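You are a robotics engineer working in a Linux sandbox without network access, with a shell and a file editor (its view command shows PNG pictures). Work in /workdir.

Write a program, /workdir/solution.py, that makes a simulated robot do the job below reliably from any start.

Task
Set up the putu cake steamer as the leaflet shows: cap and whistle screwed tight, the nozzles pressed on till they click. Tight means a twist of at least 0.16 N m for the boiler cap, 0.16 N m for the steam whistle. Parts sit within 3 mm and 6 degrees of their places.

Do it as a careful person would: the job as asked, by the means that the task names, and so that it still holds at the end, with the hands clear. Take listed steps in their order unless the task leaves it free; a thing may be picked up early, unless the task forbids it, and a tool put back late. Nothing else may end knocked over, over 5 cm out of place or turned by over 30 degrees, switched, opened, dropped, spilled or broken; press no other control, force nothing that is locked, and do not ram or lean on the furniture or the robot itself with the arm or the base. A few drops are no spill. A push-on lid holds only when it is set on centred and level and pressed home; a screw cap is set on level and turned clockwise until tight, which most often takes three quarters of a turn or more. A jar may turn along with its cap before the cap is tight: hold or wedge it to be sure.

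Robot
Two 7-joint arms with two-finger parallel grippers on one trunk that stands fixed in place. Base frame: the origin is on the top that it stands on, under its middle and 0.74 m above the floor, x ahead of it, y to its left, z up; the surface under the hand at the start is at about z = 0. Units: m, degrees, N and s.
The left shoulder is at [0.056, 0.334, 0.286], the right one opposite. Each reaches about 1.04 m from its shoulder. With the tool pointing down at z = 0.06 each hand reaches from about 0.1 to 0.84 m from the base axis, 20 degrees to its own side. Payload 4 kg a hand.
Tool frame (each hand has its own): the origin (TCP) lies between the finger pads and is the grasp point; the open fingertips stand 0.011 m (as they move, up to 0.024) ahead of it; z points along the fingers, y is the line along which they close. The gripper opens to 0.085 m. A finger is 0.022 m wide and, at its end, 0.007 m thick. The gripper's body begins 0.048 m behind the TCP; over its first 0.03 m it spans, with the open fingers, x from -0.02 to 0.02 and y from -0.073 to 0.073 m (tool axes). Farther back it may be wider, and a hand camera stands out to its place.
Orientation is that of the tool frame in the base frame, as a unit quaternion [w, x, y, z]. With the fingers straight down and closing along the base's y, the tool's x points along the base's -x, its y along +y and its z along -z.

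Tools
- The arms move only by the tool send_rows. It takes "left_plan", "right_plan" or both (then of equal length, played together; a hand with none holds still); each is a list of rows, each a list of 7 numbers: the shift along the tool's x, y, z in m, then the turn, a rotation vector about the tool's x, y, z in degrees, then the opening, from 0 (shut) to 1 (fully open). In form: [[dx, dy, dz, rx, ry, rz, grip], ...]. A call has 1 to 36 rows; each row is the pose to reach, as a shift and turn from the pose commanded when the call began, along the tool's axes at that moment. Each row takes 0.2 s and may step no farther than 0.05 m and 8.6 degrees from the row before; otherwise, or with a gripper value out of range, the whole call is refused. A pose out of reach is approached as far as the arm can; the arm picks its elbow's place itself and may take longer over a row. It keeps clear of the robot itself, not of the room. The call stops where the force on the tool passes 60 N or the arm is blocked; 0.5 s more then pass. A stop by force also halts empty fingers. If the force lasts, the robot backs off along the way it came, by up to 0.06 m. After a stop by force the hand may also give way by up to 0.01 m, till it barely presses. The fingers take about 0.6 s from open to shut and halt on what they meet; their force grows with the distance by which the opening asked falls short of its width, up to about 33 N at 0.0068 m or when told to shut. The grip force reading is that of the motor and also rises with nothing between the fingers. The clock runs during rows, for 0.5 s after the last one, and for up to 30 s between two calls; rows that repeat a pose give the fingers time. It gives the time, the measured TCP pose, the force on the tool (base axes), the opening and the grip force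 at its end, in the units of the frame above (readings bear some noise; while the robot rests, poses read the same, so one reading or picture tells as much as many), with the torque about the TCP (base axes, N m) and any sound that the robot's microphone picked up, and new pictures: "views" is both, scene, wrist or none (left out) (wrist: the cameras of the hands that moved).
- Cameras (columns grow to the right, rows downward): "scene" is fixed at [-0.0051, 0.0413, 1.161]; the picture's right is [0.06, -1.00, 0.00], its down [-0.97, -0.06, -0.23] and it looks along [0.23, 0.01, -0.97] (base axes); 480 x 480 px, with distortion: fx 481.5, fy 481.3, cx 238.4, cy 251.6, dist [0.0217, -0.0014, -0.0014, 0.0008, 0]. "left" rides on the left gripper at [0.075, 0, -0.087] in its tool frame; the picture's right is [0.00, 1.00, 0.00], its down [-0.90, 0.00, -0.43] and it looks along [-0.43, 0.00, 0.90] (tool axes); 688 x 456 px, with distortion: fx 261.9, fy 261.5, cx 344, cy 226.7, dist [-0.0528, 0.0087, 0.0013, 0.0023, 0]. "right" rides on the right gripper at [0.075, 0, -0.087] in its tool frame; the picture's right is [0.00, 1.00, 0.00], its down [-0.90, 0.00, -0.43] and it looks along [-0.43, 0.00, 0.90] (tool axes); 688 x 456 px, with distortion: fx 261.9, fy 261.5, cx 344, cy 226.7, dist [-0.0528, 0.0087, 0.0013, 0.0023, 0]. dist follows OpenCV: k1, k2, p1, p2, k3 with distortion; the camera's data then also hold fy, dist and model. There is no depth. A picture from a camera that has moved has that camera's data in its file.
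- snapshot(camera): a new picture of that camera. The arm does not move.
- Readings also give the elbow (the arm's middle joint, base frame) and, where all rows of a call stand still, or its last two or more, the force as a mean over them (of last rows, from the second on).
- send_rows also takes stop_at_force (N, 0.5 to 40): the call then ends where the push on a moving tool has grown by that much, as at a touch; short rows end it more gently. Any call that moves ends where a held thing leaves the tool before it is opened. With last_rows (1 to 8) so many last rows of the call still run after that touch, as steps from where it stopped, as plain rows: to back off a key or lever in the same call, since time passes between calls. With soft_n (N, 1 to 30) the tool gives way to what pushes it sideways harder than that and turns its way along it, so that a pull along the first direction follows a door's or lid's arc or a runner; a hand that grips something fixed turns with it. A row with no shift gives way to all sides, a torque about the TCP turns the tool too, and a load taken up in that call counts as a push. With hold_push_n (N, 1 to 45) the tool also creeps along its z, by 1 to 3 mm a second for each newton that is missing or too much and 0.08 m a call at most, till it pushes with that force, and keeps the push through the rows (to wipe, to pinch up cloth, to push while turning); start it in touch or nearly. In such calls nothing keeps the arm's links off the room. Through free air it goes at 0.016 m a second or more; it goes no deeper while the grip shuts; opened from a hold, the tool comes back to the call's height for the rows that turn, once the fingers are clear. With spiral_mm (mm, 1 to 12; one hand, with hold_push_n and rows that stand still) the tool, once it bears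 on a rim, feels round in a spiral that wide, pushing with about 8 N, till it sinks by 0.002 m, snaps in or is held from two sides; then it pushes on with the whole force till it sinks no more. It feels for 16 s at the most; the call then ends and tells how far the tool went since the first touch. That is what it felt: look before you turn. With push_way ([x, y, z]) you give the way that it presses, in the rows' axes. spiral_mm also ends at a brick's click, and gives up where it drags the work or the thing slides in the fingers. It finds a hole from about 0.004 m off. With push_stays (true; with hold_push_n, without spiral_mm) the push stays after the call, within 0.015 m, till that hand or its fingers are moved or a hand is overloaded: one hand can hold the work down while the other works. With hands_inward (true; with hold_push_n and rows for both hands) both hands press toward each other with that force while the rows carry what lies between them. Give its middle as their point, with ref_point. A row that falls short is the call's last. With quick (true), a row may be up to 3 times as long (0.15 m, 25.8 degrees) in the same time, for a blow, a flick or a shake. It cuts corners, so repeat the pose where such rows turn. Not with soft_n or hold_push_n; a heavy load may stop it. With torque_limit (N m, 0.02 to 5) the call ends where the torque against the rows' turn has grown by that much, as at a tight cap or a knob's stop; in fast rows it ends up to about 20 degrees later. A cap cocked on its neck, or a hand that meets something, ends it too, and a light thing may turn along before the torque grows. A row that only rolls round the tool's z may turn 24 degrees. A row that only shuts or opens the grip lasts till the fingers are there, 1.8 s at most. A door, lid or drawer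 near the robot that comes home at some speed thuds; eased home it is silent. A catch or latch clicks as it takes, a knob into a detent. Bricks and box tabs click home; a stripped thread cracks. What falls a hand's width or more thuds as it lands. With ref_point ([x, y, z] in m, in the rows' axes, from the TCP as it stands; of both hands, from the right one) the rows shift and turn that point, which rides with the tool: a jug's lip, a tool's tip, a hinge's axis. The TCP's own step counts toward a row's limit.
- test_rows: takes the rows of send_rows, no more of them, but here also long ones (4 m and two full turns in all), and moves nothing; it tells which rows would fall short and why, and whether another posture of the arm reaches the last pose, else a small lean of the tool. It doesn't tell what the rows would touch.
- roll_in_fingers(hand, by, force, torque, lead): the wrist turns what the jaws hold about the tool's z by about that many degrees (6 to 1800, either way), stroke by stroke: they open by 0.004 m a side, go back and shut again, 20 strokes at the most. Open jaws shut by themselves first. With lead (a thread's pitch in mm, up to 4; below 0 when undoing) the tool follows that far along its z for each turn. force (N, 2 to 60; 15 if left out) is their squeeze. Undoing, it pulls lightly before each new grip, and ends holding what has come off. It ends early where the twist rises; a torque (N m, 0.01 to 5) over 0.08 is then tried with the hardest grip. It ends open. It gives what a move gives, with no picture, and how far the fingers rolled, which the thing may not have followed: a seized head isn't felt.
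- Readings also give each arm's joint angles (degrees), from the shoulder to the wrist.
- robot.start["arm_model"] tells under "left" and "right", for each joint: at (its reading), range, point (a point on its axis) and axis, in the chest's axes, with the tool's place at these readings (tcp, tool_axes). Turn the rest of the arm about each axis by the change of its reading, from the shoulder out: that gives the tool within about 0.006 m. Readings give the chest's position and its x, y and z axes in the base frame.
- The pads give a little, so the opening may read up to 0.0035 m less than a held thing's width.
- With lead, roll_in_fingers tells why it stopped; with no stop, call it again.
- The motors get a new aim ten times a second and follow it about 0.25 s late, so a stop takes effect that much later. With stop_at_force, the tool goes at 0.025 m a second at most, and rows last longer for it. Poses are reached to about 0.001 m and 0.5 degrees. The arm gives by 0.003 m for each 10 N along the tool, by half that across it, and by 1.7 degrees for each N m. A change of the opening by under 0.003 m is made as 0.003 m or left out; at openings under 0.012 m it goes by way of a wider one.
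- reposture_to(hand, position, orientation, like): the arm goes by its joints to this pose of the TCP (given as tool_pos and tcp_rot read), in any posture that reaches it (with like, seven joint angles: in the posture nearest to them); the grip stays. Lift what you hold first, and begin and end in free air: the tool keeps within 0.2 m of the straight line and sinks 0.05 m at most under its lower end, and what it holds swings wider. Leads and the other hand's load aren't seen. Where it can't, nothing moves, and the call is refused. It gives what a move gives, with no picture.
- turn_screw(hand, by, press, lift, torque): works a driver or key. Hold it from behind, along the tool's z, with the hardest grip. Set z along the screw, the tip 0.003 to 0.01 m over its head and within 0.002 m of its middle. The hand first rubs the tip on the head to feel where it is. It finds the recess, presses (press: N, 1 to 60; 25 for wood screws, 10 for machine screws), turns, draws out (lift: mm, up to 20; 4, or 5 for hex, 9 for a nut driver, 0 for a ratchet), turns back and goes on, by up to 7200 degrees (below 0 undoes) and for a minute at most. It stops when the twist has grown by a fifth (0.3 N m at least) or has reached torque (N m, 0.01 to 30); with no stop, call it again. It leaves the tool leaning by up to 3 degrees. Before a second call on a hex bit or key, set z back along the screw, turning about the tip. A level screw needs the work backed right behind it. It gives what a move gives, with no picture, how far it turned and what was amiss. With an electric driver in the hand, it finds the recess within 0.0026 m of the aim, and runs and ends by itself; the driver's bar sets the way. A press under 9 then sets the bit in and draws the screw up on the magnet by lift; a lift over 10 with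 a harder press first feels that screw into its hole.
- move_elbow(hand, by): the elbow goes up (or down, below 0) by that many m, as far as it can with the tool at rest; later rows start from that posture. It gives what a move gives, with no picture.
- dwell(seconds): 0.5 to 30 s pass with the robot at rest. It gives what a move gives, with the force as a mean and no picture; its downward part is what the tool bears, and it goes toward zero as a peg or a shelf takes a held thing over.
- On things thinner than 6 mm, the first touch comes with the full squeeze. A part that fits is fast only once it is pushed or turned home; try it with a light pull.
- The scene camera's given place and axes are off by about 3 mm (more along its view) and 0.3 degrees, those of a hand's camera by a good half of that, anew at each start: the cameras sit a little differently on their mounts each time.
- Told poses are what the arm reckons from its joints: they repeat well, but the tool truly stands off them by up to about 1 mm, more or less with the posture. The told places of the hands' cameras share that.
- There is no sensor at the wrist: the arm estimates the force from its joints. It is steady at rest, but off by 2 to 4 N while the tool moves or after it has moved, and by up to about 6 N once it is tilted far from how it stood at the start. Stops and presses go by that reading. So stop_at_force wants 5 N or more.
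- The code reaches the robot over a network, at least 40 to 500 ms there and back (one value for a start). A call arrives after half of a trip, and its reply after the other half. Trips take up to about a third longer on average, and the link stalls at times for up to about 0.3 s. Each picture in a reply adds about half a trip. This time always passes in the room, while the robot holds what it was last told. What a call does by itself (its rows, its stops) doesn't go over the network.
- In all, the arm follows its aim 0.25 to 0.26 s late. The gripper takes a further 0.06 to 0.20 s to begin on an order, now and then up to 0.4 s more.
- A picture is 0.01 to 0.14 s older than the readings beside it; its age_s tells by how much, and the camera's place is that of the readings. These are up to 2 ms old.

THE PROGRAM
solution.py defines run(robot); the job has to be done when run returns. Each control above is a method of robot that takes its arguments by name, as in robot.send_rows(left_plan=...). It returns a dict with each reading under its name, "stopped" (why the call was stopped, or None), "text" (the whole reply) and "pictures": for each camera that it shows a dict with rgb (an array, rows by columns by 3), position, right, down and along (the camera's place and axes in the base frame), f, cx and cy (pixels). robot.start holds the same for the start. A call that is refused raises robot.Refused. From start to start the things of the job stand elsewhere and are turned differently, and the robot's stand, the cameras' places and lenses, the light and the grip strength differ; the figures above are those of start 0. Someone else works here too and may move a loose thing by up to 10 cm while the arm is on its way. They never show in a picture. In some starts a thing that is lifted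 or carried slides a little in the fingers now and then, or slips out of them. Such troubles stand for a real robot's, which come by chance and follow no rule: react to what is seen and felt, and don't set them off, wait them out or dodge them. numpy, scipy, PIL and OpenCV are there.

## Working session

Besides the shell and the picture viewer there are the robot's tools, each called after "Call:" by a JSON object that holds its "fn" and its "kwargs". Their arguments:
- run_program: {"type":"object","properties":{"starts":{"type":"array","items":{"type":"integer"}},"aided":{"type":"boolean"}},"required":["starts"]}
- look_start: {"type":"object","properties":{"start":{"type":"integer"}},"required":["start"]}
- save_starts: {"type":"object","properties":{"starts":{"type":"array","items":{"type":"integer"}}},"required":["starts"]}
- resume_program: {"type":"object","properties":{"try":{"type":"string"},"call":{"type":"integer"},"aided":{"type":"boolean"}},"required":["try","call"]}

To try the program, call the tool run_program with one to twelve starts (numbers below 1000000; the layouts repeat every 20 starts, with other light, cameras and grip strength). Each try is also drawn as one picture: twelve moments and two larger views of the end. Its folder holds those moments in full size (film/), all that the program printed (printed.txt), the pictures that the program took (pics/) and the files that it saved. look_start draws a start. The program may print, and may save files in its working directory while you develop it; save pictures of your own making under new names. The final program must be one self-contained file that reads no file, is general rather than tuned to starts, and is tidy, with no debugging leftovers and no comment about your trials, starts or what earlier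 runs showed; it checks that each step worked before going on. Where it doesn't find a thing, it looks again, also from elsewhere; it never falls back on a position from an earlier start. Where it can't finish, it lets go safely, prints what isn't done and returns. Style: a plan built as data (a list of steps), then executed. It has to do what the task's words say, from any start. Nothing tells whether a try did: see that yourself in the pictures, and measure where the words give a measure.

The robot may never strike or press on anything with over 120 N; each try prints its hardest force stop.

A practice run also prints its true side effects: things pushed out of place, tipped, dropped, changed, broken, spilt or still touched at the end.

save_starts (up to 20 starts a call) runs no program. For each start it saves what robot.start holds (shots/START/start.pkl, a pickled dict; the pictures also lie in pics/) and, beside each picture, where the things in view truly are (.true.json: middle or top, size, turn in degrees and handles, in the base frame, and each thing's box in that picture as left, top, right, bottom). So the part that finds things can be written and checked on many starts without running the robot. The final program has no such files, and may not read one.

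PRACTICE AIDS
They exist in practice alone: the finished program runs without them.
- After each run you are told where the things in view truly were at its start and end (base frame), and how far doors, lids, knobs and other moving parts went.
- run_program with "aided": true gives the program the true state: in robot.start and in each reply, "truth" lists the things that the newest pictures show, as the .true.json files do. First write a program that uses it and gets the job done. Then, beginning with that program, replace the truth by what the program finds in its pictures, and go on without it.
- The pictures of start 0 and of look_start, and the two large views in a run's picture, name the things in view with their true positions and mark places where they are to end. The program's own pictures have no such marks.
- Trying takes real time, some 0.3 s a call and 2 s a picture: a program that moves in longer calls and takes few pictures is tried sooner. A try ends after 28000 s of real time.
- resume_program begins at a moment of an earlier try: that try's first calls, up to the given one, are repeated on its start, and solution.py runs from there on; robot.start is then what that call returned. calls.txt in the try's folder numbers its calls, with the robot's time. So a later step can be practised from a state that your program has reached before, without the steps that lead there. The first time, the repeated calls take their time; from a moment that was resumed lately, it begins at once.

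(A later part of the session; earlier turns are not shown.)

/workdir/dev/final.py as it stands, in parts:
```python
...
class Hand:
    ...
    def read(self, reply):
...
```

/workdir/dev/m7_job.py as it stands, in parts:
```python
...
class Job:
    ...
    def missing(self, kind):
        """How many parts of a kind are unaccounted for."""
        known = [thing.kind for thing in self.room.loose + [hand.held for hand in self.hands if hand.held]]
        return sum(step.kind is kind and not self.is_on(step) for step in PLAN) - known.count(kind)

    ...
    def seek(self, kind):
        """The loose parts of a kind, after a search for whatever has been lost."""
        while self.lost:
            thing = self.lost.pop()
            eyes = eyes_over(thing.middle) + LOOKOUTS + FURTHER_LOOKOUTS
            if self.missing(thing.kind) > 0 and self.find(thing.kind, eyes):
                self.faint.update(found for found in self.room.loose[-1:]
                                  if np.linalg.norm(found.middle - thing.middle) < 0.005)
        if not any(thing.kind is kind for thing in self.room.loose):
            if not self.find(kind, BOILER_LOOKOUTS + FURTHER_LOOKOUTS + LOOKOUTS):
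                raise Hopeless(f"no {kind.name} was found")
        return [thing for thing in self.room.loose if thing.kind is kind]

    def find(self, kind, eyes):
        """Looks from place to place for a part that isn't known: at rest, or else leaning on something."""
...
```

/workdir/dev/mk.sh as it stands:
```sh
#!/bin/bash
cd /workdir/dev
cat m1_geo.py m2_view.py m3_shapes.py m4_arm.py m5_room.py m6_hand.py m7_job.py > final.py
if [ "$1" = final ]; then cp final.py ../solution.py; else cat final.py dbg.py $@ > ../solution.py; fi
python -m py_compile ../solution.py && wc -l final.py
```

```bash
cd /workdir/runs; grep -n "60 N\|passed\|force on" 034_start45/log.txt | cut -c1-300 | head; grep -n "" 034_start45/log.txt | grep -v examine | awk -F: '$1>95 && $1<175' | cut -c1-260
```

```text
294: 702.9 #198     dwel r  [0.2249, 0.2483, 0.0456] F [0.5, 0.7, -0.5] g 0.0468 q [62, 63, -4, 56, -19, 74, 124] {'stopped': 'stopped (left hand): the force on the tool passed its limit at 60 N (the readings are from after the stop)', 'stops so far': '1, the hardest at 60 N', 'stopped (left hand)':
295: 704.1 #199     send r {'hold_push_n': 17} [0.2248, 0.2482, 0.0597] F [1.6, 0.7, -4.1] g 0.0468 q [62, 62, -4, 55, -18, 75, 123] {'stops so far': '1, the hardest at 60 N'}
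296: 724.7 #200     dwel r  [0.2248, 0.2481, 0.0593] F [1.7, 0.7, -4.1] g 0.0468 q [62, 62, -4, 55, -18, 75, 123] {'stops so far': '1, the hardest at 60 N'}
297: 725.9 #201     send r {'hold_push_n': 17} [0.2249, 0.2478, 0.0712] F [1.9, 0.6, -3.9] g 0.0468 q [62, 61, -4, 55, -18, 76, 123] {'stops so far': '1, the hardest at 60 N'}
298: 727.9 #202     send r  [0.2262, 0.2498, 0.1317] F [-0.2, 0.3, -5.0] g 0.0468 q [62, 58, -4, 51, -18, 84, 120] {'stops so far': '1, the hardest at 60 N'}
299: 729.5 #203     send l  [0.2883, 0.3664, 0.1254] F [0.8, 0.7, -0.7] g 0.0 q [-2, 21, 29, 129, -25, 53, -11] {'stops so far': '1, the hardest at 60 N'}
302: 730.7 #204     repo r  [0.2264, 0.2496, 0.1718] F [0.4, 1.1, -3.4] g 0.0468 q [62, 56, -5, 47, -17, 88, 118] {'stops so far': '1, the hardest at 60 N'}
303: 733.4 #205     repo r  [0.3728, -0.0704, 0.3607] F [0.3, 1.3, -1.7] g 0.0464 q [32, 17, 0, 78, -9, 91, 120] {'stops so far': '1, the hardest at 60 N'}
304: 735.9 #206     repo r  [0.2155, -0.3288, 0.3889] F [1.4, 2.1, -1.0] g 0.0464 q [2, -22, 1, 108, 0, 94, 119] {'stops so far': '1, the hardest at 60 N'}
305: 738.8 #207     repo l  [0.2161, 0.3285, 0.3881] F [-2.1, 1.2, -1.2] g 0.0 q [0, -22, 0, 108, 0, 94, -11] {'stops so far': '1, the hardest at 60 N'}
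96: 223.5 #67     repo l  [0.3404, 0.4747, 0.2335] F [-0.9, 0.8, -0.5] g 0.0851 q [-25, 1, 2, 121, 0, 50, -3] 
97: 223.5 #68 look 14 left
98: 225.2 #69     repo l  [0.27, 0.5224, 0.2738] F [0.9, 1.0, -1.8] g 0.0851 q [-40, -7, 2, 120, 1, 59, -3] 
99: 225.2 #70 look 15 left
100: 225.2 #70 confirm True 20 refuted []
101: 225.2 #70 FIND steam whistle ('steam whistle o=[366.3, 472.1, 17.6] a=[-0.062, 0.998, 0.0]', 90, '') cpu 6
102: 225.2 #70 way left cost 10.3 yaw -86 lean -16 [0.3642, 0.507, 0.0358]  steam whistle o=[366.3, 472.1, 17.6] a=[-0.062, 0.998, 0.0]  cpu 2.3
103: 233.8 #71     send l  [0.2704, 0.522, 0.2738] F [0.7, 0.9, -1.8] g 0.0331 q [-40, -7, 2, 120, 1, 59, -4] 
104: 236.2 #72     repo l  [0.3648, 0.5073, 0.1308] F [1.5, 2.0, 0.4] g 0.0331 q [-22, 28, 26, 112, -28, 57, -28] 
105: 236.2 #73 look 16 left
108: 236.2 #73 way left cost 9.5 yaw -86 lean -16 [0.3644, 0.5067, 0.0361]  steam whistle o=[366.8, 471.8, 18.0] a=[-0.069, 0.998, -0.004]  cpu 2.6
109: 240.1 #74     send l  [0.364, 0.5067, 0.1306] F [0.3, 2.7, 0.4] g 0.0331 q [-22, 28, 26, 113, -28, 57, -28] 
110: 244.9 #75     send l {'stop_at_force': 8} [0.3643, 0.5062, 0.0361] F [1.1, 1.6, 0.4] g 0.0331 q [-27, 39, 20, 117, -38, 43, -18] 
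111: 245.9 #76     send l  [0.3643, 0.5063, 0.0363] F [0.9, 2.3, 0.4] g 0.016 q [-27, 39, 20, 117, -38, 43, -18] 
112: 245.9 #77 look 17 left
113: 248.9 #78     send l  [0.3638, 0.5068, 0.1305] F [-0.6, 0.8, -2.2] g 0.016 q [-23, 28, 26, 113, -28, 57, -28] 
114: 248.9 #78 took steam whistle o=[-28.3, 0.0, 27.1] a=[0.963, -0.0, -0.271]
115: 248.9 #78 way left cost 5.1 yaw 34 lean 74 [0.205, 0.0522, 0.1586]    cpu 0.0
116: 248.9 #78 REFUSED reposture_to it found no way there; nothing moved
117: 254.0 #79     repo l  [0.3884, 0.2294, 0.207] F [0.9, 0.9, -2.8] g 0.016 q [-23, 33, -12, 104, -31, 78, 47] 
118: 258.6 #80     repo l  [0.2674, 0.0937, 0.3885] F [1.5, 3.4, -2.5] g 0.016 q [-22, 39, -50, 95, -34, 98, 122] 
119: 260.3 #81     repo l  [0.2668, 0.0942, 0.2086] F [0.8, 1.1, -1.3] g 0.016 q [-18, 57, -43, 103, -23, 79, 135] 
120: 260.3 #82 look 18 left
121: 261.7 #83     send l  [0.2892, 0.0608, 0.2188] F [-0.1, 1.5, -3.1] g 0.016 q [-14, 58, -44, 97, -24, 81, 132] 
122: 261.7 #84 look 19 left
123: 261.7 #84 boiler [266.1087, 88.1525, -0.0016] -179.36 sup 0.65 45 
124: 261.7 #84 aim offset [0.0, 0.0, 0.0]  
125: 261.7 #84 way left cost 3.9 yaw 34 lean 74 [0.2069, 0.0525, 0.1586]    cpu 0.0
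126: 263.6 #85     send l  [0.206, 0.0528, 0.2189] F [1.6, 2.2, -0.2] g 0.016 q [-14, 54, -46, 113, -28, 68, 136] 
127: 264.8 #86     send l  [0.2063, 0.0528, 0.1702] F [1.0, 1.0, -2.1] g 0.016 q [-12, 61, -43, 113, -26, 64, 140] 
128: 266.2 #87     send l {'stop_at_force': 6} [0.207, 0.052, 0.1677] F [0.6, 0.1, -0.1] g 0.016 q [-12, 61, -43, 113, -26, 64, 140] {'stopped': "4 (left hand): touch; the commanded pose now lies on the row's line, as far along as the tool got", '4 (left hand)
129: 271.1 #88     send l {'hold_push_n': 8, 'spiral_mm': 4} [0.2051, 0.0511, 0.1612] F [2.1, 1.9, 1.8] g 0.016 q [-12, 63, -42, 112, -25, 64, 140] {'stopped': '3 (left hand): it sank and bears again, or is held from two sides', 'the left tool went since the f
130: 272.1 #89     send l  [0.2051, 0.0511, 0.1612] F [2.4, 1.7, 1.1] g 0.034 q [-12, 63, -42, 112, -25, 64, 140] 
131: 273.7 #90     send l  [0.2043, 0.0517, 0.2569] F [0.5, 1.1, -0.8] g 0.034 q [-16, 52, -49, 112, -30, 72, 133] 
132: 273.7 #91 look 20 left
133: 273.7 #91 boiler [265.3325, 89.0233, 0.0016] -179.3 sup 0.64 154 
135: 273.7 #91 check ok [-0.1531, -0.1328, 0.1698] 0.5 
136: 273.7 #91 way right cost 1.2 yaw 15 lean 0 [0.1909, 0.0431, 0.1516]  steam whistle o=[190.9, 43.1, 124.0] a=[0.0, 0.0, 1.0]  cpu 0.2
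137: 275.3 #92     send r  [0.2157, -0.3289, 0.3883] F [0.0, -1.5, -1.5] g 0.0461 q [2, -22, 1, 108, 0, 94, 149] 
138: 276.5 #93     repo l  [0.2048, 0.052, 0.2974] F [1.9, 1.9, -0.7] g 0.034 q [-18, 47, -52, 111, -32, 76, 130] 
139: 280.4 #94     repo l  [0.2153, 0.3285, 0.3884] F [-0.9, 2.1, -1.5] g 0.034 q [-1, -22, 0, 108, 0, 94, 133] 
140: 283.2 #95     repo r  [0.1901, 0.0436, 0.2462] F [-0.8, -0.3, 1.0] g 0.0461 q [44, 19, -36, 99, 12, 66, 112] 
141: 283.2 #96 look 21 right
142: 283.2 #96 boiler [264.3659, 87.7047, 0.1464] -179.58 sup 0.6 362 
144: 283.2 #96 check ok [-0.4076, -0.0265, 0.1445] 0.2 
145: 283.2 #96 way right cost 0.3 yaw 15 lean 0 [0.1892, 0.0422, 0.1516]  steam whistle o=[189.2, 42.2, 124.0] a=[0.0, 0.0, 1.0]  cpu 0.2
146: 284.6 #97     send r  [0.1892, 0.0419, 0.2467] F [-0.3, -1.6, -1.5] g 0.0461 q [44, 19, -36, 100, 12, 66, 112] 
147: 289.4 #98     send r {'stop_at_force': 8} [0.1893, 0.0423, 0.1512] F [-0.2, 0.6, -0.1] g 0.0461 q [47, 27, -33, 109, 19, 50, 106] 
148: 297.6 #99     roll r {'by': 120} [0.19, 0.0417, 0.1513] F [1.0, 0.0, -3.6] g 0.0416 q [61, 24, -12, 110, 6, 48, -2] {'fingers rolled': 120.0, 'strokes': 2}
149: 301.6 #100     send r  [0.1894, 0.0426, 0.1512] F [0.2, 0.5, -1.7] g 0.0416 q [39, 30, -45, 109, 27, 52, 98] 
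150: 309.8 #101     roll r {'by': 120} [0.1903, 0.0424, 0.1511] F [-1.4, -0.6, -2.9] g 0.0416 q [57, 24, -18, 109, 10, 48, -5] {'fingers rolled': 120.0, 'strokes': 2}
151: 313.6 #102     send r  [0.1897, 0.0424, 0.1508] F [-0.7, 1.6, -0.4] g 0.0416 q [36, 32, -51, 109, 31, 53, 94] 
152: 321.8 #103     roll r {'by': 120} [0.1902, 0.0422, 0.1505] F [-1.4, 1.4, 0.2] g 0.0416 q [55, 25, -21, 109, 12, 48, -7] {'fingers rolled': 120.0, 'strokes': 2}
153: 325.6 #104     send r  [0.1887, 0.0416, 0.15] F [-1.6, 1.2, -1.8] g 0.0416 q [34, 34, -54, 109, 33, 54, 92] 
154: 333.7 #105     roll r {'by': 120} [0.1909, 0.0432, 0.1504] F [-0.8, -0.1, -3.8] g 0.0416 q [55, 25, -22, 109, 12, 48, -7] {'fingers rolled': 120.0, 'strokes': 2}
155: 337.6 #106     send r  [0.1889, 0.042, 0.1504] F [-0.3, 1.9, -1.0] g 0.0416 q [34, 34, -54, 109, 33, 54, 92] 
156: 346.0 #107     roll r {'by': 120} [0.1905, 0.0433, 0.1503] F [0.0, 1.2, -2.2] g 0.0416 q [55, 25, -22, 109, 12, 48, -8] {'fingers rolled': 120.0, 'strokes': 2}
157: 349.8 #108     send r  [0.1887, 0.0416, 0.1496] F [0.3, 0.9, -0.7] g 0.0416 q [34, 34, -54, 109, 33, 54, 91] 
158: 358.0 #109     roll r {'by': 120} [0.1905, 0.0434, 0.1494] F [0.7, 0.3, -0.9] g 0.0416 q [54, 25, -22, 109, 12, 48, -8] {'fingers rolled': 120.0, 'strokes': 2}
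159: 362.0 #110     send r  [0.1889, 0.042, 0.1498] F [-1.0, 2.5, -3.0] g 0.0416 q [34, 34, -54, 109, 34, 55, 91] 
160: 370.2 #111     roll r {'by': 120} [0.1904, 0.0431, 0.1496] F [-0.5, 0.0, -1.0] g 0.0416 q [54, 25, -22, 109, 12, 48, -8] {'fingers rolled': 120.0, 'strokes': 2}
161: 374.0 #112     send r  [0.1889, 0.0413, 0.1489] F [-0.9, 1.1, -0.6] g 0.0416 q [34, 34, -54, 109, 34, 55, 91] 
162: 382.5 #113     roll r {'by': 120} [0.1904, 0.0434, 0.1485] F [-0.6, -1.8, 0.5] g 0.0416 q [54, 25, -22, 109, 12, 48, -8] {'fingers rolled': 120.0, 'strokes': 2}
163: 386.3 #114     send r  [0.1888, 0.0419, 0.1485] F [0.5, 0.1, 0.0] g 0.0416 q [34, 34, -54, 109, 34, 55, 91] 
164: 402.5 #115     roll r {'by': 120} [0.1898, 0.0425, 0.1483] F [0.1, -0.9, -0.5] g 0.0416 q [43, 28, -38, 109, 22, 50, 42] {'stopped': 'the twist at the wrist rose to the torque asked for', 'fingers rolled': 87.0, 'strokes': 3}
165: 404.1 #116     send r  [0.1892, 0.0422, 0.2436] F [-1.7, 1.2, -2.9] g 0.0416 q [38, 21, -43, 100, 15, 66, 49] 
166: 404.1 #117 look 22 right
167: 404.1 #117 boiler [264.789, 87.6909, 0.1086] -179.65 sup 0.61 349 
169: 404.1 #117 check ok [-0.1673, -0.0056, 0.327] 0.1 
170: 404.1 #117 DONE steam whistle on the stud
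171: 404.1 #117 way left cost 2.2 yaw 90 lean 12 [0.3596, 0.273, 0.0368]  steam nozzle o=[359.6, 274.7, 3.7] a=[0.004, 0.016, 1.0]  cpu 1.0
172: 406.4 #118     send l  [0.2155, 0.3284, 0.3883] F [-0.8, 1.9, -1.5] g 0.0648 q [0, -22, 0, 108, 0, 94, 133] 
173: 409.1 #119     repo r  [0.2155, -0.3286, 0.3882] F [1.1, 2.8, -2.4] g 0.0416 q [0, -22, 0, 108, 0, 94, 49] 
174: 412.7 #120     repo l  [0.3593, 0.2733, 0.1315] F [-0.6, 0.7, -0.7] g 0.0648 q [7, 16, 10, 129, -24, 39, 113] 
```

```bash
cd /workdir/runs; sed -n '262,300p' 034_start45/log.txt | grep -v examine| cut -c1-520; grep -l "dwel" */log.txt | tail -12
```

```text
 498.8 #169 way left cost 7.8 yaw -120 lean -20 [0.2894, 0.3663, 0.0302]    cpu 4.3
 504.7 #170     send l  [0.2312, 0.1296, 0.2455] F [-1.0, 1.7, 0.2] g 0.0 q [41, 7, -1, 113, -6, 72, -24] 
 507.4 #171     repo l  [0.2893, 0.3665, 0.125] F [0.5, -1.4, 0.7] g 0.0 q [-1, 21, 30, 129, -25, 54, -10] 
 512.3 #172     send l {'stop_at_force': 8} [0.2896, 0.3659, 0.0302] F [-0.3, 1.4, 1.7] g 0.0 q [-9, 36, 20, 133, -40, 37, 5] {'stopped': "21 (left hand): touch; the commanded pose now lies on the row's line, as far along as the tool got", '21 (left hand)': "touch; the commanded pose now lies on the row's line, as far along as the tool got"}
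 512.3 #172 way right cost 5.6 yaw 0 lean 24 [0.227, 0.25, 0.0355]  steam nozzle o=[226.5, 249.9, 1.9] a=[0.017, 0.008, 1.0]  cpu 0.3
 513.6 #173     send r  [0.216, -0.3284, 0.3881] F [0.9, 2.2, -2.3] g 0.0648 q [1, -22, 0, 108, 0, 94, 49] 
 515.4 #174     repo r  [0.2164, -0.3288, 0.4884] F [0.5, 1.2, -2.2] g 0.0648 q [1, -19, 1, 88, 0, 111, 48] 
 518.0 #175     repo r  [0.3851, -0.0593, 0.3878] F [-0.2, -1.8, -3.0] g 0.0648 q [31, 19, -1, 70, -10, 97, 85] 
 520.8 #176     repo r  [0.2273, 0.2502, 0.1305] F [2.2, -0.2, -1.0] g 0.0648 q [62, 57, -2, 52, -20, 82, 121] 
 520.8 #177 look 35 right
 520.8 #177 way right cost 4.5 yaw 0 lean 24 [0.2265, 0.2498, 0.036]  steam nozzle o=[226.3, 249.7, 2.4] a=[0.003, 0.007, 1.0]  cpu 0.3
 522.4 #178     send r  [0.2265, 0.2498, 0.1314] F [1.1, -0.1, -2.3] g 0.0648 q [63, 57, -2, 53, -20, 82, 121] 
 527.2 #179     send r {'stop_at_force': 8} [0.2263, 0.2498, 0.0357] F [-0.9, -1.0, 0.8] g 0.0648 q [62, 63, -3, 57, -19, 72, 124] 
 528.7 #180     send r  [0.2266, 0.2501, 0.0359] F [-1.6, -2.2, -1.5] g 0.0468 q [62, 64, -3, 56, -19, 72, 124] 
 528.7 #181 look 36 right
 530.1 #182     send l {'hold_push_n': 40} [0.2893, 0.3658, 0.0299] F [-2.8, 1.6, 39.2] g 0.0 q [-10, 36, 20, 133, -40, 37, 5] 
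 531.3 #183     send r {'hold_push_n': 17} [0.2266, 0.25, 0.036] F [0.2, 4.8, -18.2] g 0.0468 q [62, 64, -3, 56, -19, 72, 124] 
 551.9 #184     dwel r  [0.2263, 0.2498, 0.0369] F [-0.1, 4.4, -16.5] g 0.0468 q [62, 64, -3, 56, -19, 72, 124] 
 553.1 #185     send r {'hold_push_n': 17} [0.2263, 0.2498, 0.037] F [-0.1, 4.3, -16.4] g 0.0468 q [62, 64, -3, 56, -19, 72, 124] 
 573.7 #186     dwel r  [0.2264, 0.2496, 0.0381] F [-0.1, 4.1, -15.7] g 0.0468 q [62, 63, -3, 56, -19, 72, 124] 
 574.9 #187     send r {'hold_push_n': 17} [0.2264, 0.2495, 0.0382] F [0.1, 4.8, -16.9] g 0.0468 q [62, 63, -3, 56, -19, 72, 124] 
 595.5 #188     dwel r  [0.2261, 0.2499, 0.039] F [-0.2, 4.1, -15.3] g 0.0468 q [62, 63, -3, 56, -19, 73, 124] 
 596.7 #189     send r {'hold_push_n': 17} [0.2261, 0.2499, 0.0391] F [0.1, 4.8, -16.8] g 0.0468 q [62, 63, -3, 56, -19, 73, 124] 
 617.3 #190     dwel r  [0.2261, 0.2498, 0.0402] F [-0.2, 4.1, -15.0] g 0.0468 q [62, 63, -3, 56, -19, 73, 124] 
 618.5 #191     send r {'hold_push_n': 17} [0.2261, 0.2498, 0.0403] F [0.1, 4.8, -16.6] g 0.0468 q [62, 63, -4, 56, -19, 73, 124] 
 639.1 #192     dwel r  [0.226, 0.2499, 0.0411] F [-0.2, 4.1, -15.0] g 0.0468 q [62, 63, -4, 56, -19, 73, 124] 
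 640.3 #193     send r {'hold_push_n': 17} [0.226, 0.2498, 0.0411] F [0.3, 5.3, -18.1] g 0.0468 q [62, 63, -4, 56, -19, 73, 124] 
 660.9 #194     dwel r  [0.2259, 0.2498, 0.0423] F [0.0, 4.5, -16.5] g 0.0468 q [62, 63, -4, 56, -19, 73, 124] 
 662.2 #195     send r {'hold_push_n': 17} [0.2259, 0.2498, 0.0423] F [-0.1, 4.5, -16.3] g 0.0468 q [62, 63, -4, 56, -19, 73, 124] 
 682.8 #196     dwel r  [0.2256, 0.2496, 0.0431] F [-0.3, 3.7, -14.8] g 0.0468 q [62, 63, -4, 56, -19, 73, 124] 
 684.0 #197     send r {'hold_push_n': 17} [0.2256, 0.2497, 0.0432] F [-0.8, 3.9, -17.6] g 0.0468 q [62, 63, -4, 56, -19, 73, 124] 
 702.9 #198     dwel r  [0.2249, 0.2483, 0.0456] F [0.5, 0.7, -0.5] g 0.0468 q [62, 63, -4, 56, -19, 74, 124] {'stopped': 'stopped (left hand): the force on the tool passed its limit at 60 N (the readings are from after the stop)', 'stops so far': '1, the hardest at 60 N', 'stopped (left hand)': 'the force on the tool passed its limit at 60 N (the readings are from after the stop)'}
 704.1 #199     send r {'hold_push_n': 17} [0.2248, 0.2482, 0.0597] F [1.6, 0.7, -4.1] g 0.0468 q [62, 62, -4, 55, -18, 75, 123] {'stops so far': '1, the hardest at 60 N'}
 724.7 #200     dwel r  [0.2248, 0.2481, 0.0593] F [1.7, 0.7, -4.1] g 0.0468 q [62, 62, -4, 55, -18, 75, 123] {'stops so far': '1, the hardest at 60 N'}
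 725.9 #201     send r {'hold_push_n': 17} [0.2249, 0.2478, 0.0712] F [1.9, 0.6, -3.9] g 0.0468 q [62, 61, -4, 55, -18, 76, 123] {'stops so far': '1, the hardest at 60 N'}
 727.9 #202     send r  [0.2262, 0.2498, 0.1317] F [-0.2, 0.3, -5.0] g 0.0468 q [62, 58, -4, 51, -18, 84, 120] {'stops so far': '1, the hardest at 60 N'}
 729.5 #203     send l  [0.2883, 0.3664, 0.1254] F [0.8, 0.7, -0.7] g 0.0 q [-2, 21, 29, 129, -25, 53, -11] {'stops so far': '1, the hardest at 60 N'}
 729.5 #203 took steam nozzle o=[-13.4, -0.0, 30.7] a=[0.404, 0.0, -0.915]
023_start14/log.txt
023_start9/log.txt
024_start1/log.txt
024_start5/log.txt
025_start5/log.txt
027_start26/log.txt
028_start36/log.txt
031_start23/log.txt
034_start41/log.txt
034_start45/log.txt
034_start46/log.txt
034_start47/log.txt
```

```bash
cd /workdir/runs; awk '/ #236 /,/ #272 /' 034_start46/log.txt | grep -v examine | cut -c1-200; awk '/ #311 /,/ #321 /' 034_start46/log.txt | grep -v examine | cut -c1-200
```

```text
 648.1 #236     send r {'stop_at_force': 8} [0.2754, -0.2549, 0.0309] F [-1.4, -0.9, -0.9] g 0.0484 q [41, 33, 22, 137, -17, 24, -140] 
 649.3 #237     send r  [0.2754, -0.2549, 0.031] F [-1.6, -1.4, 0.3] g 0.0296 q [41, 33, 22, 137, -17, 24, -140] 
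 649.3 #238 look 50 right
 652.3 #239     send r  [0.2759, -0.2552, 0.1256] F [-2.5, 0.4, -1.1] g 0.0296 q [51, 17, 33, 132, -5, 45, -150] 
 652.3 #239 took sieve disc o=[-6.2, -0.0, 26.3] a=[0.208, -0.0, -0.978]
 652.3 #239 way right cost 1.0 yaw 135 lean 12 [0.395, -0.0089, 0.1639]    cpu 0.1
 654.5 #240     repo r  [0.2752, -0.2556, 0.2258] F [-1.9, -1.3, 0.1] g 0.0296 q [56, 3, 34, 122, 3, 67, -159] 
 657.9 #241     repo r  [0.3594, 0.0265, 0.2297] F [-0.5, -2.2, -0.3] g 0.0291 q [58, 27, 0, 88, 12, 69, -108] 
 657.9 #242 look 51 right
 657.9 #242 boiler [362.5251, -49.7328, -0.1663] 178.88 sup 0.55 646 
 657.9 #242 aim offset [0.0183, 0.4489, 0.0] UNSURE 
 657.9 #242 way right cost 7.3 yaw 150 lean 12 [0.3624, -0.08, 0.1418] shelf   cpu 1.3
 661.2 #243     repo r  [0.3197, -0.0555, 0.2299] F [-0.7, -0.4, -0.1] g 0.0291 q [54, 14, -2, 107, 15, 59, -94] 
 661.2 #244 look 52 right
 661.2 #244 boiler [362.6136, -49.9219, -0.1154] 178.96 sup 0.51 586 
 661.2 #244 aim offset [-0.2956, -0.4701, 0.0] UNSURE 
 661.2 #244 way right cost 6.6 yaw 150 lean 12 [0.3626, -0.0802, 0.1419] shelf   cpu 1.2
 663.8 #245     send r  [0.3625, -0.0798, 0.2299] F [-1.2, -2.1, 0.3] g 0.0291 q [48, 15, 0, 106, 14, 58, -87] 
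 665.1 #246     send r  [0.3628, -0.08, 0.1866] F [-1.0, -0.4, 0.4] g 0.0291 q [49, 18, 0, 111, 16, 50, -89] 
 671.0 #247     send r {'stop_at_force': 6} [0.3625, -0.0808, 0.1404] F [-1.4, -1.3, -0.1] g 0.0291 q [49, 23, 1, 115, 17, 42, -92] {'stopped': "27 (right hand): touch; the commanded pose now lies on 
 672.1 #248     send r  [0.3631, -0.08, 0.14] F [-0.8, -0.7, -0.5] g 0.0476 q [49, 23, 1, 114, 17, 42, -92] 
 673.7 #249     send r  [0.363, -0.0809, 0.2351] F [-1.8, -1.6, 0.6] g 0.0476 q [48, 14, 0, 106, 14, 59, -86] 
 673.7 #249 way right cost 1.4 yaw 150 lean 12 [0.3626, -0.0802, 0.1416]  sieve disc o=[362.1, -79.9, 114.9] a=[-0.0, 0.0, 1.0]  cpu 1.0
 675.5 #250     send r  [0.3628, -0.0808, 0.2349] F [-1.6, -1.6, 0.6] g 0.0476 q [48, 14, 0, 106, 14, 59, -86] 
 676.4 #251     repo r  [0.3633, -0.0801, 0.2366] F [-1.6, 1.1, 0.3] g 0.0476 q [48, 14, 0, 105, 14, 59, -86] 
 676.4 #252 look 53 right
 676.4 #252 way right cost 1.4 yaw 150 lean 12 [0.3639, -0.0806, 0.1417]  sieve disc o=[363.3, -80.3, 115.0] a=[0.0, 0.0, 1.0]  cpu 0.9
 678.8 #253     send r  [0.3644, -0.0806, 0.2374] F [-0.5, 0.4, 0.7] g 0.0476 q [48, 14, 0, 105, 14, 59, -85] 
 683.6 #254     send r {'stop_at_force': 8} [0.3642, -0.0806, 0.1419] F [-1.2, 0.6, 0.4] g 0.0476 q [49, 23, 1, 114, 17, 42, -91] 
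 684.8 #255     send r  [0.3641, -0.0808, 0.1417] F [-1.1, 0.4, 0.2] g 0.0291 q [49, 23, 1, 114, 17, 42, -91] 
 684.8 #256 look 54 right
 687.5 #257     send r  [0.3635, -0.0807, 0.2326] F [-1.7, -0.1, -0.5] g 0.0 q [48, 14, 0, 106, 14, 58, -86] {'stopped': '10 (right hand): the held thing left the tool', '10 (right hand)': 'the held t
 689.6 #258     dwel r  [0.3636, -0.0806, 0.2325] F [-1.6, 0.7, -1.1] g 0.0 q [48, 14, 0, 106, 14, 58, -86] 
 689.6 #258 FAIL take the sieve disc slipped out of the fingers
 690.8 #259     send r  [0.3636, -0.0807, 0.2324] F [-1.7, 0.4, -1.4] g 0.0484 q [48, 14, 0, 106, 14, 58, -86] 
 691.8 #260     send r  [0.3635, -0.0808, 0.253] F [-1.5, -1.0, -0.6] g 0.0484 q [48, 13, 0, 104, 14, 62, -85] 
 693.1 #261     send r  [0.3635, -0.0808, 0.2529] F [-1.3, -1.0, -0.4] g 0.0853 q [48, 13, 0, 104, 14, 62, -85] 
 694.2 #262     repo r  [0.3387, -0.0488, 0.2327] F [0.3, -1.7, 1.1] g 0.0853 q [50, 16, -2, 103, 10, 60, -87] 
 694.2 #263 look 55 right
 701.0 #264     repo r  [0.3645, -0.5373, 0.2837] F [-0.3, 1.0, -0.2] g 0.0853 q [-34, 10, 1, 100, 0, 70, -86] 
 704.4 #265     repo r  [0.2788, -0.1941, 0.2897] F [-0.3, -0.9, 0.0] g 0.0853 q [21, -3, -10, 113, 0, 73, -114] 
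 707.5 #266     repo r  [0.0421, -0.1825, 0.2732] F [-0.2, 0.9, -0.7] g 0.0853 q [74, -16, -22, 126, -1, 76, -140] 
 708.8 #267     repo r  [0.0423, -0.1817, 0.2331] F [0.0, -1.3, 1.7] g 0.0853 q [73, -13, -24, 132, 0, 66, -142] 
 708.8 #268 look 56 right
 711.3 #269     repo r  [-0.0549, -0.1815, 0.2738] F [-0.4, -0.1, -0.2] g 0.0853 q [108, -12, -24, 123, 3, 72, -117] 
 711.3 #270 look 57 right
 711.3 #270 confirm True 6 refuted []
 711.3 #270 FIND sieve disc ('sieve disc o=[55.4, -226.8, 0.1] a=[0.007, 0.006, 1.0]', 1, '') cpu 5
 711.3 #270 way right cost 3.5 yaw -150 lean -28 [0.1931, -0.292, 0.0299]  sieve disc o=[189.3, -294.2, 2.6] a=[0.007, 0.001, 1.0]  cpu 0.6
 716.0 #271     send r  [-0.0546, -0.1815, 0.2736] F [0.0, 0.9, 0.3] g 0.0484 q [108, -12, -24, 123, 3, 72, -117] 
 721.5 #272     repo r  [0.0413, -0.1824, 0.2737] F [0.9, 1.6, -0.3] g 0.0484 q [70, -17, -24, 125, -2, 76, -138] 
 790.1 #311     send l  [0.3347, -0.0053, 0.2584] F [0.0, 0.1, 0.5] g 0.0476 q [33, 27, 0, 87, -25, 80, -56] 
 790.1 #312 look 68 left
 790.1 #312 boiler [361.633, -49.554, -0.1395] 178.86 sup 0.58 583 
 790.1 #312 check ok [0.0973, -0.1773, -0.2864] 3.0 
 790.1 #312 DONE sieve disc on the stub 3
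 791.7 #313     send l  [0.3347, -0.0053, 0.2581] F [0.1, 0.2, 0.3] g 0.0853 q [33, 27, 0, 87, -25, 80, -56] 
 794.0 #314     repo l  [0.2461, 0.0308, 0.303] F [-0.2, -0.5, 2.6] g 0.0853 q [58, 2, -4, 106, 5, 65, -34] 
 794.0 #315 look 69 left
 798.4 #316     repo l  [0.2156, 0.3289, 0.3887] F [0.4, 0.3, 1.1] g 0.0853 q [-1, -22, 0, 108, 0, 94, -34] 
 801.5 #317     repo r  [0.3361, -0.1097, 0.2334] F [-1.1, -1.9, 0.3] g 0.0848 q [38, 6, -2, 116, 2, 50, -11] 
 801.5 #318 look 70 right
 803.3 #319     repo r  [0.2656, -0.0623, 0.2734] F [0.3, -1.0, 0.1] g 0.0848 q [44, 1, -9, 113, 2, 58, -10] 
 803.3 #320 look 71 right
 803.3 #320 confirm True 3 refuted []
 803.3 #320 FIND sieve disc ('sieve disc o=[360.4, -79.3, 114.6] a=[-0.016, 0.003, 1.0]', 1, '') cpu 3
 803.3 #320 way right cost 2.1 yaw -135 lean 0 [0.3604, -0.0793, 0.1396]  sieve disc o=[360.4, -79.3, 114.6] a=[-0.016, 0.003, 1.0]  cpu 0.9
 807.9 #321     send r  [0.266, -0.0625, 0.2731] F [0.4, -1.0, 0.2] g 0.048 q [44, 1, -9, 112, 2, 58, -9] 
```

View /workdir/runs/034_start46/film.png

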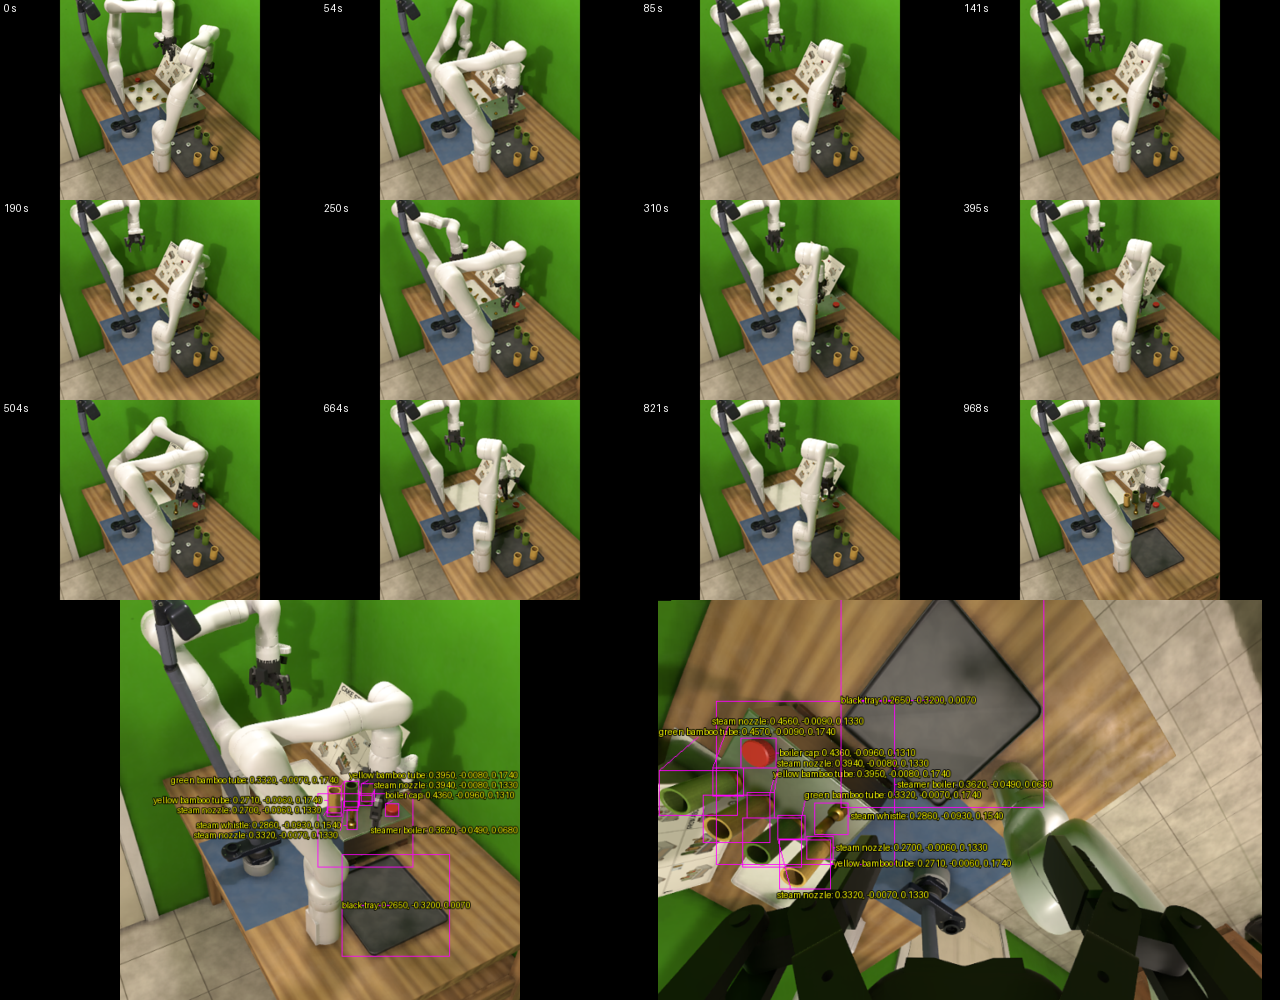

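```bash
cd /workdir/dev; python - <<'E'
p='m7_job.py'; s=open(p).read()
old='''            if self.missing(thing.kind) > 0 and self.find(thing.kind, eyes):
'''
new='''            while self.missing(thing.kind) > 0 and self.find(thing.kind, eyes):
'''
assert old in s; open(p,'w').write(s.replace(old,new))
E
./mk.sh
```

```text
2139 final.py
```

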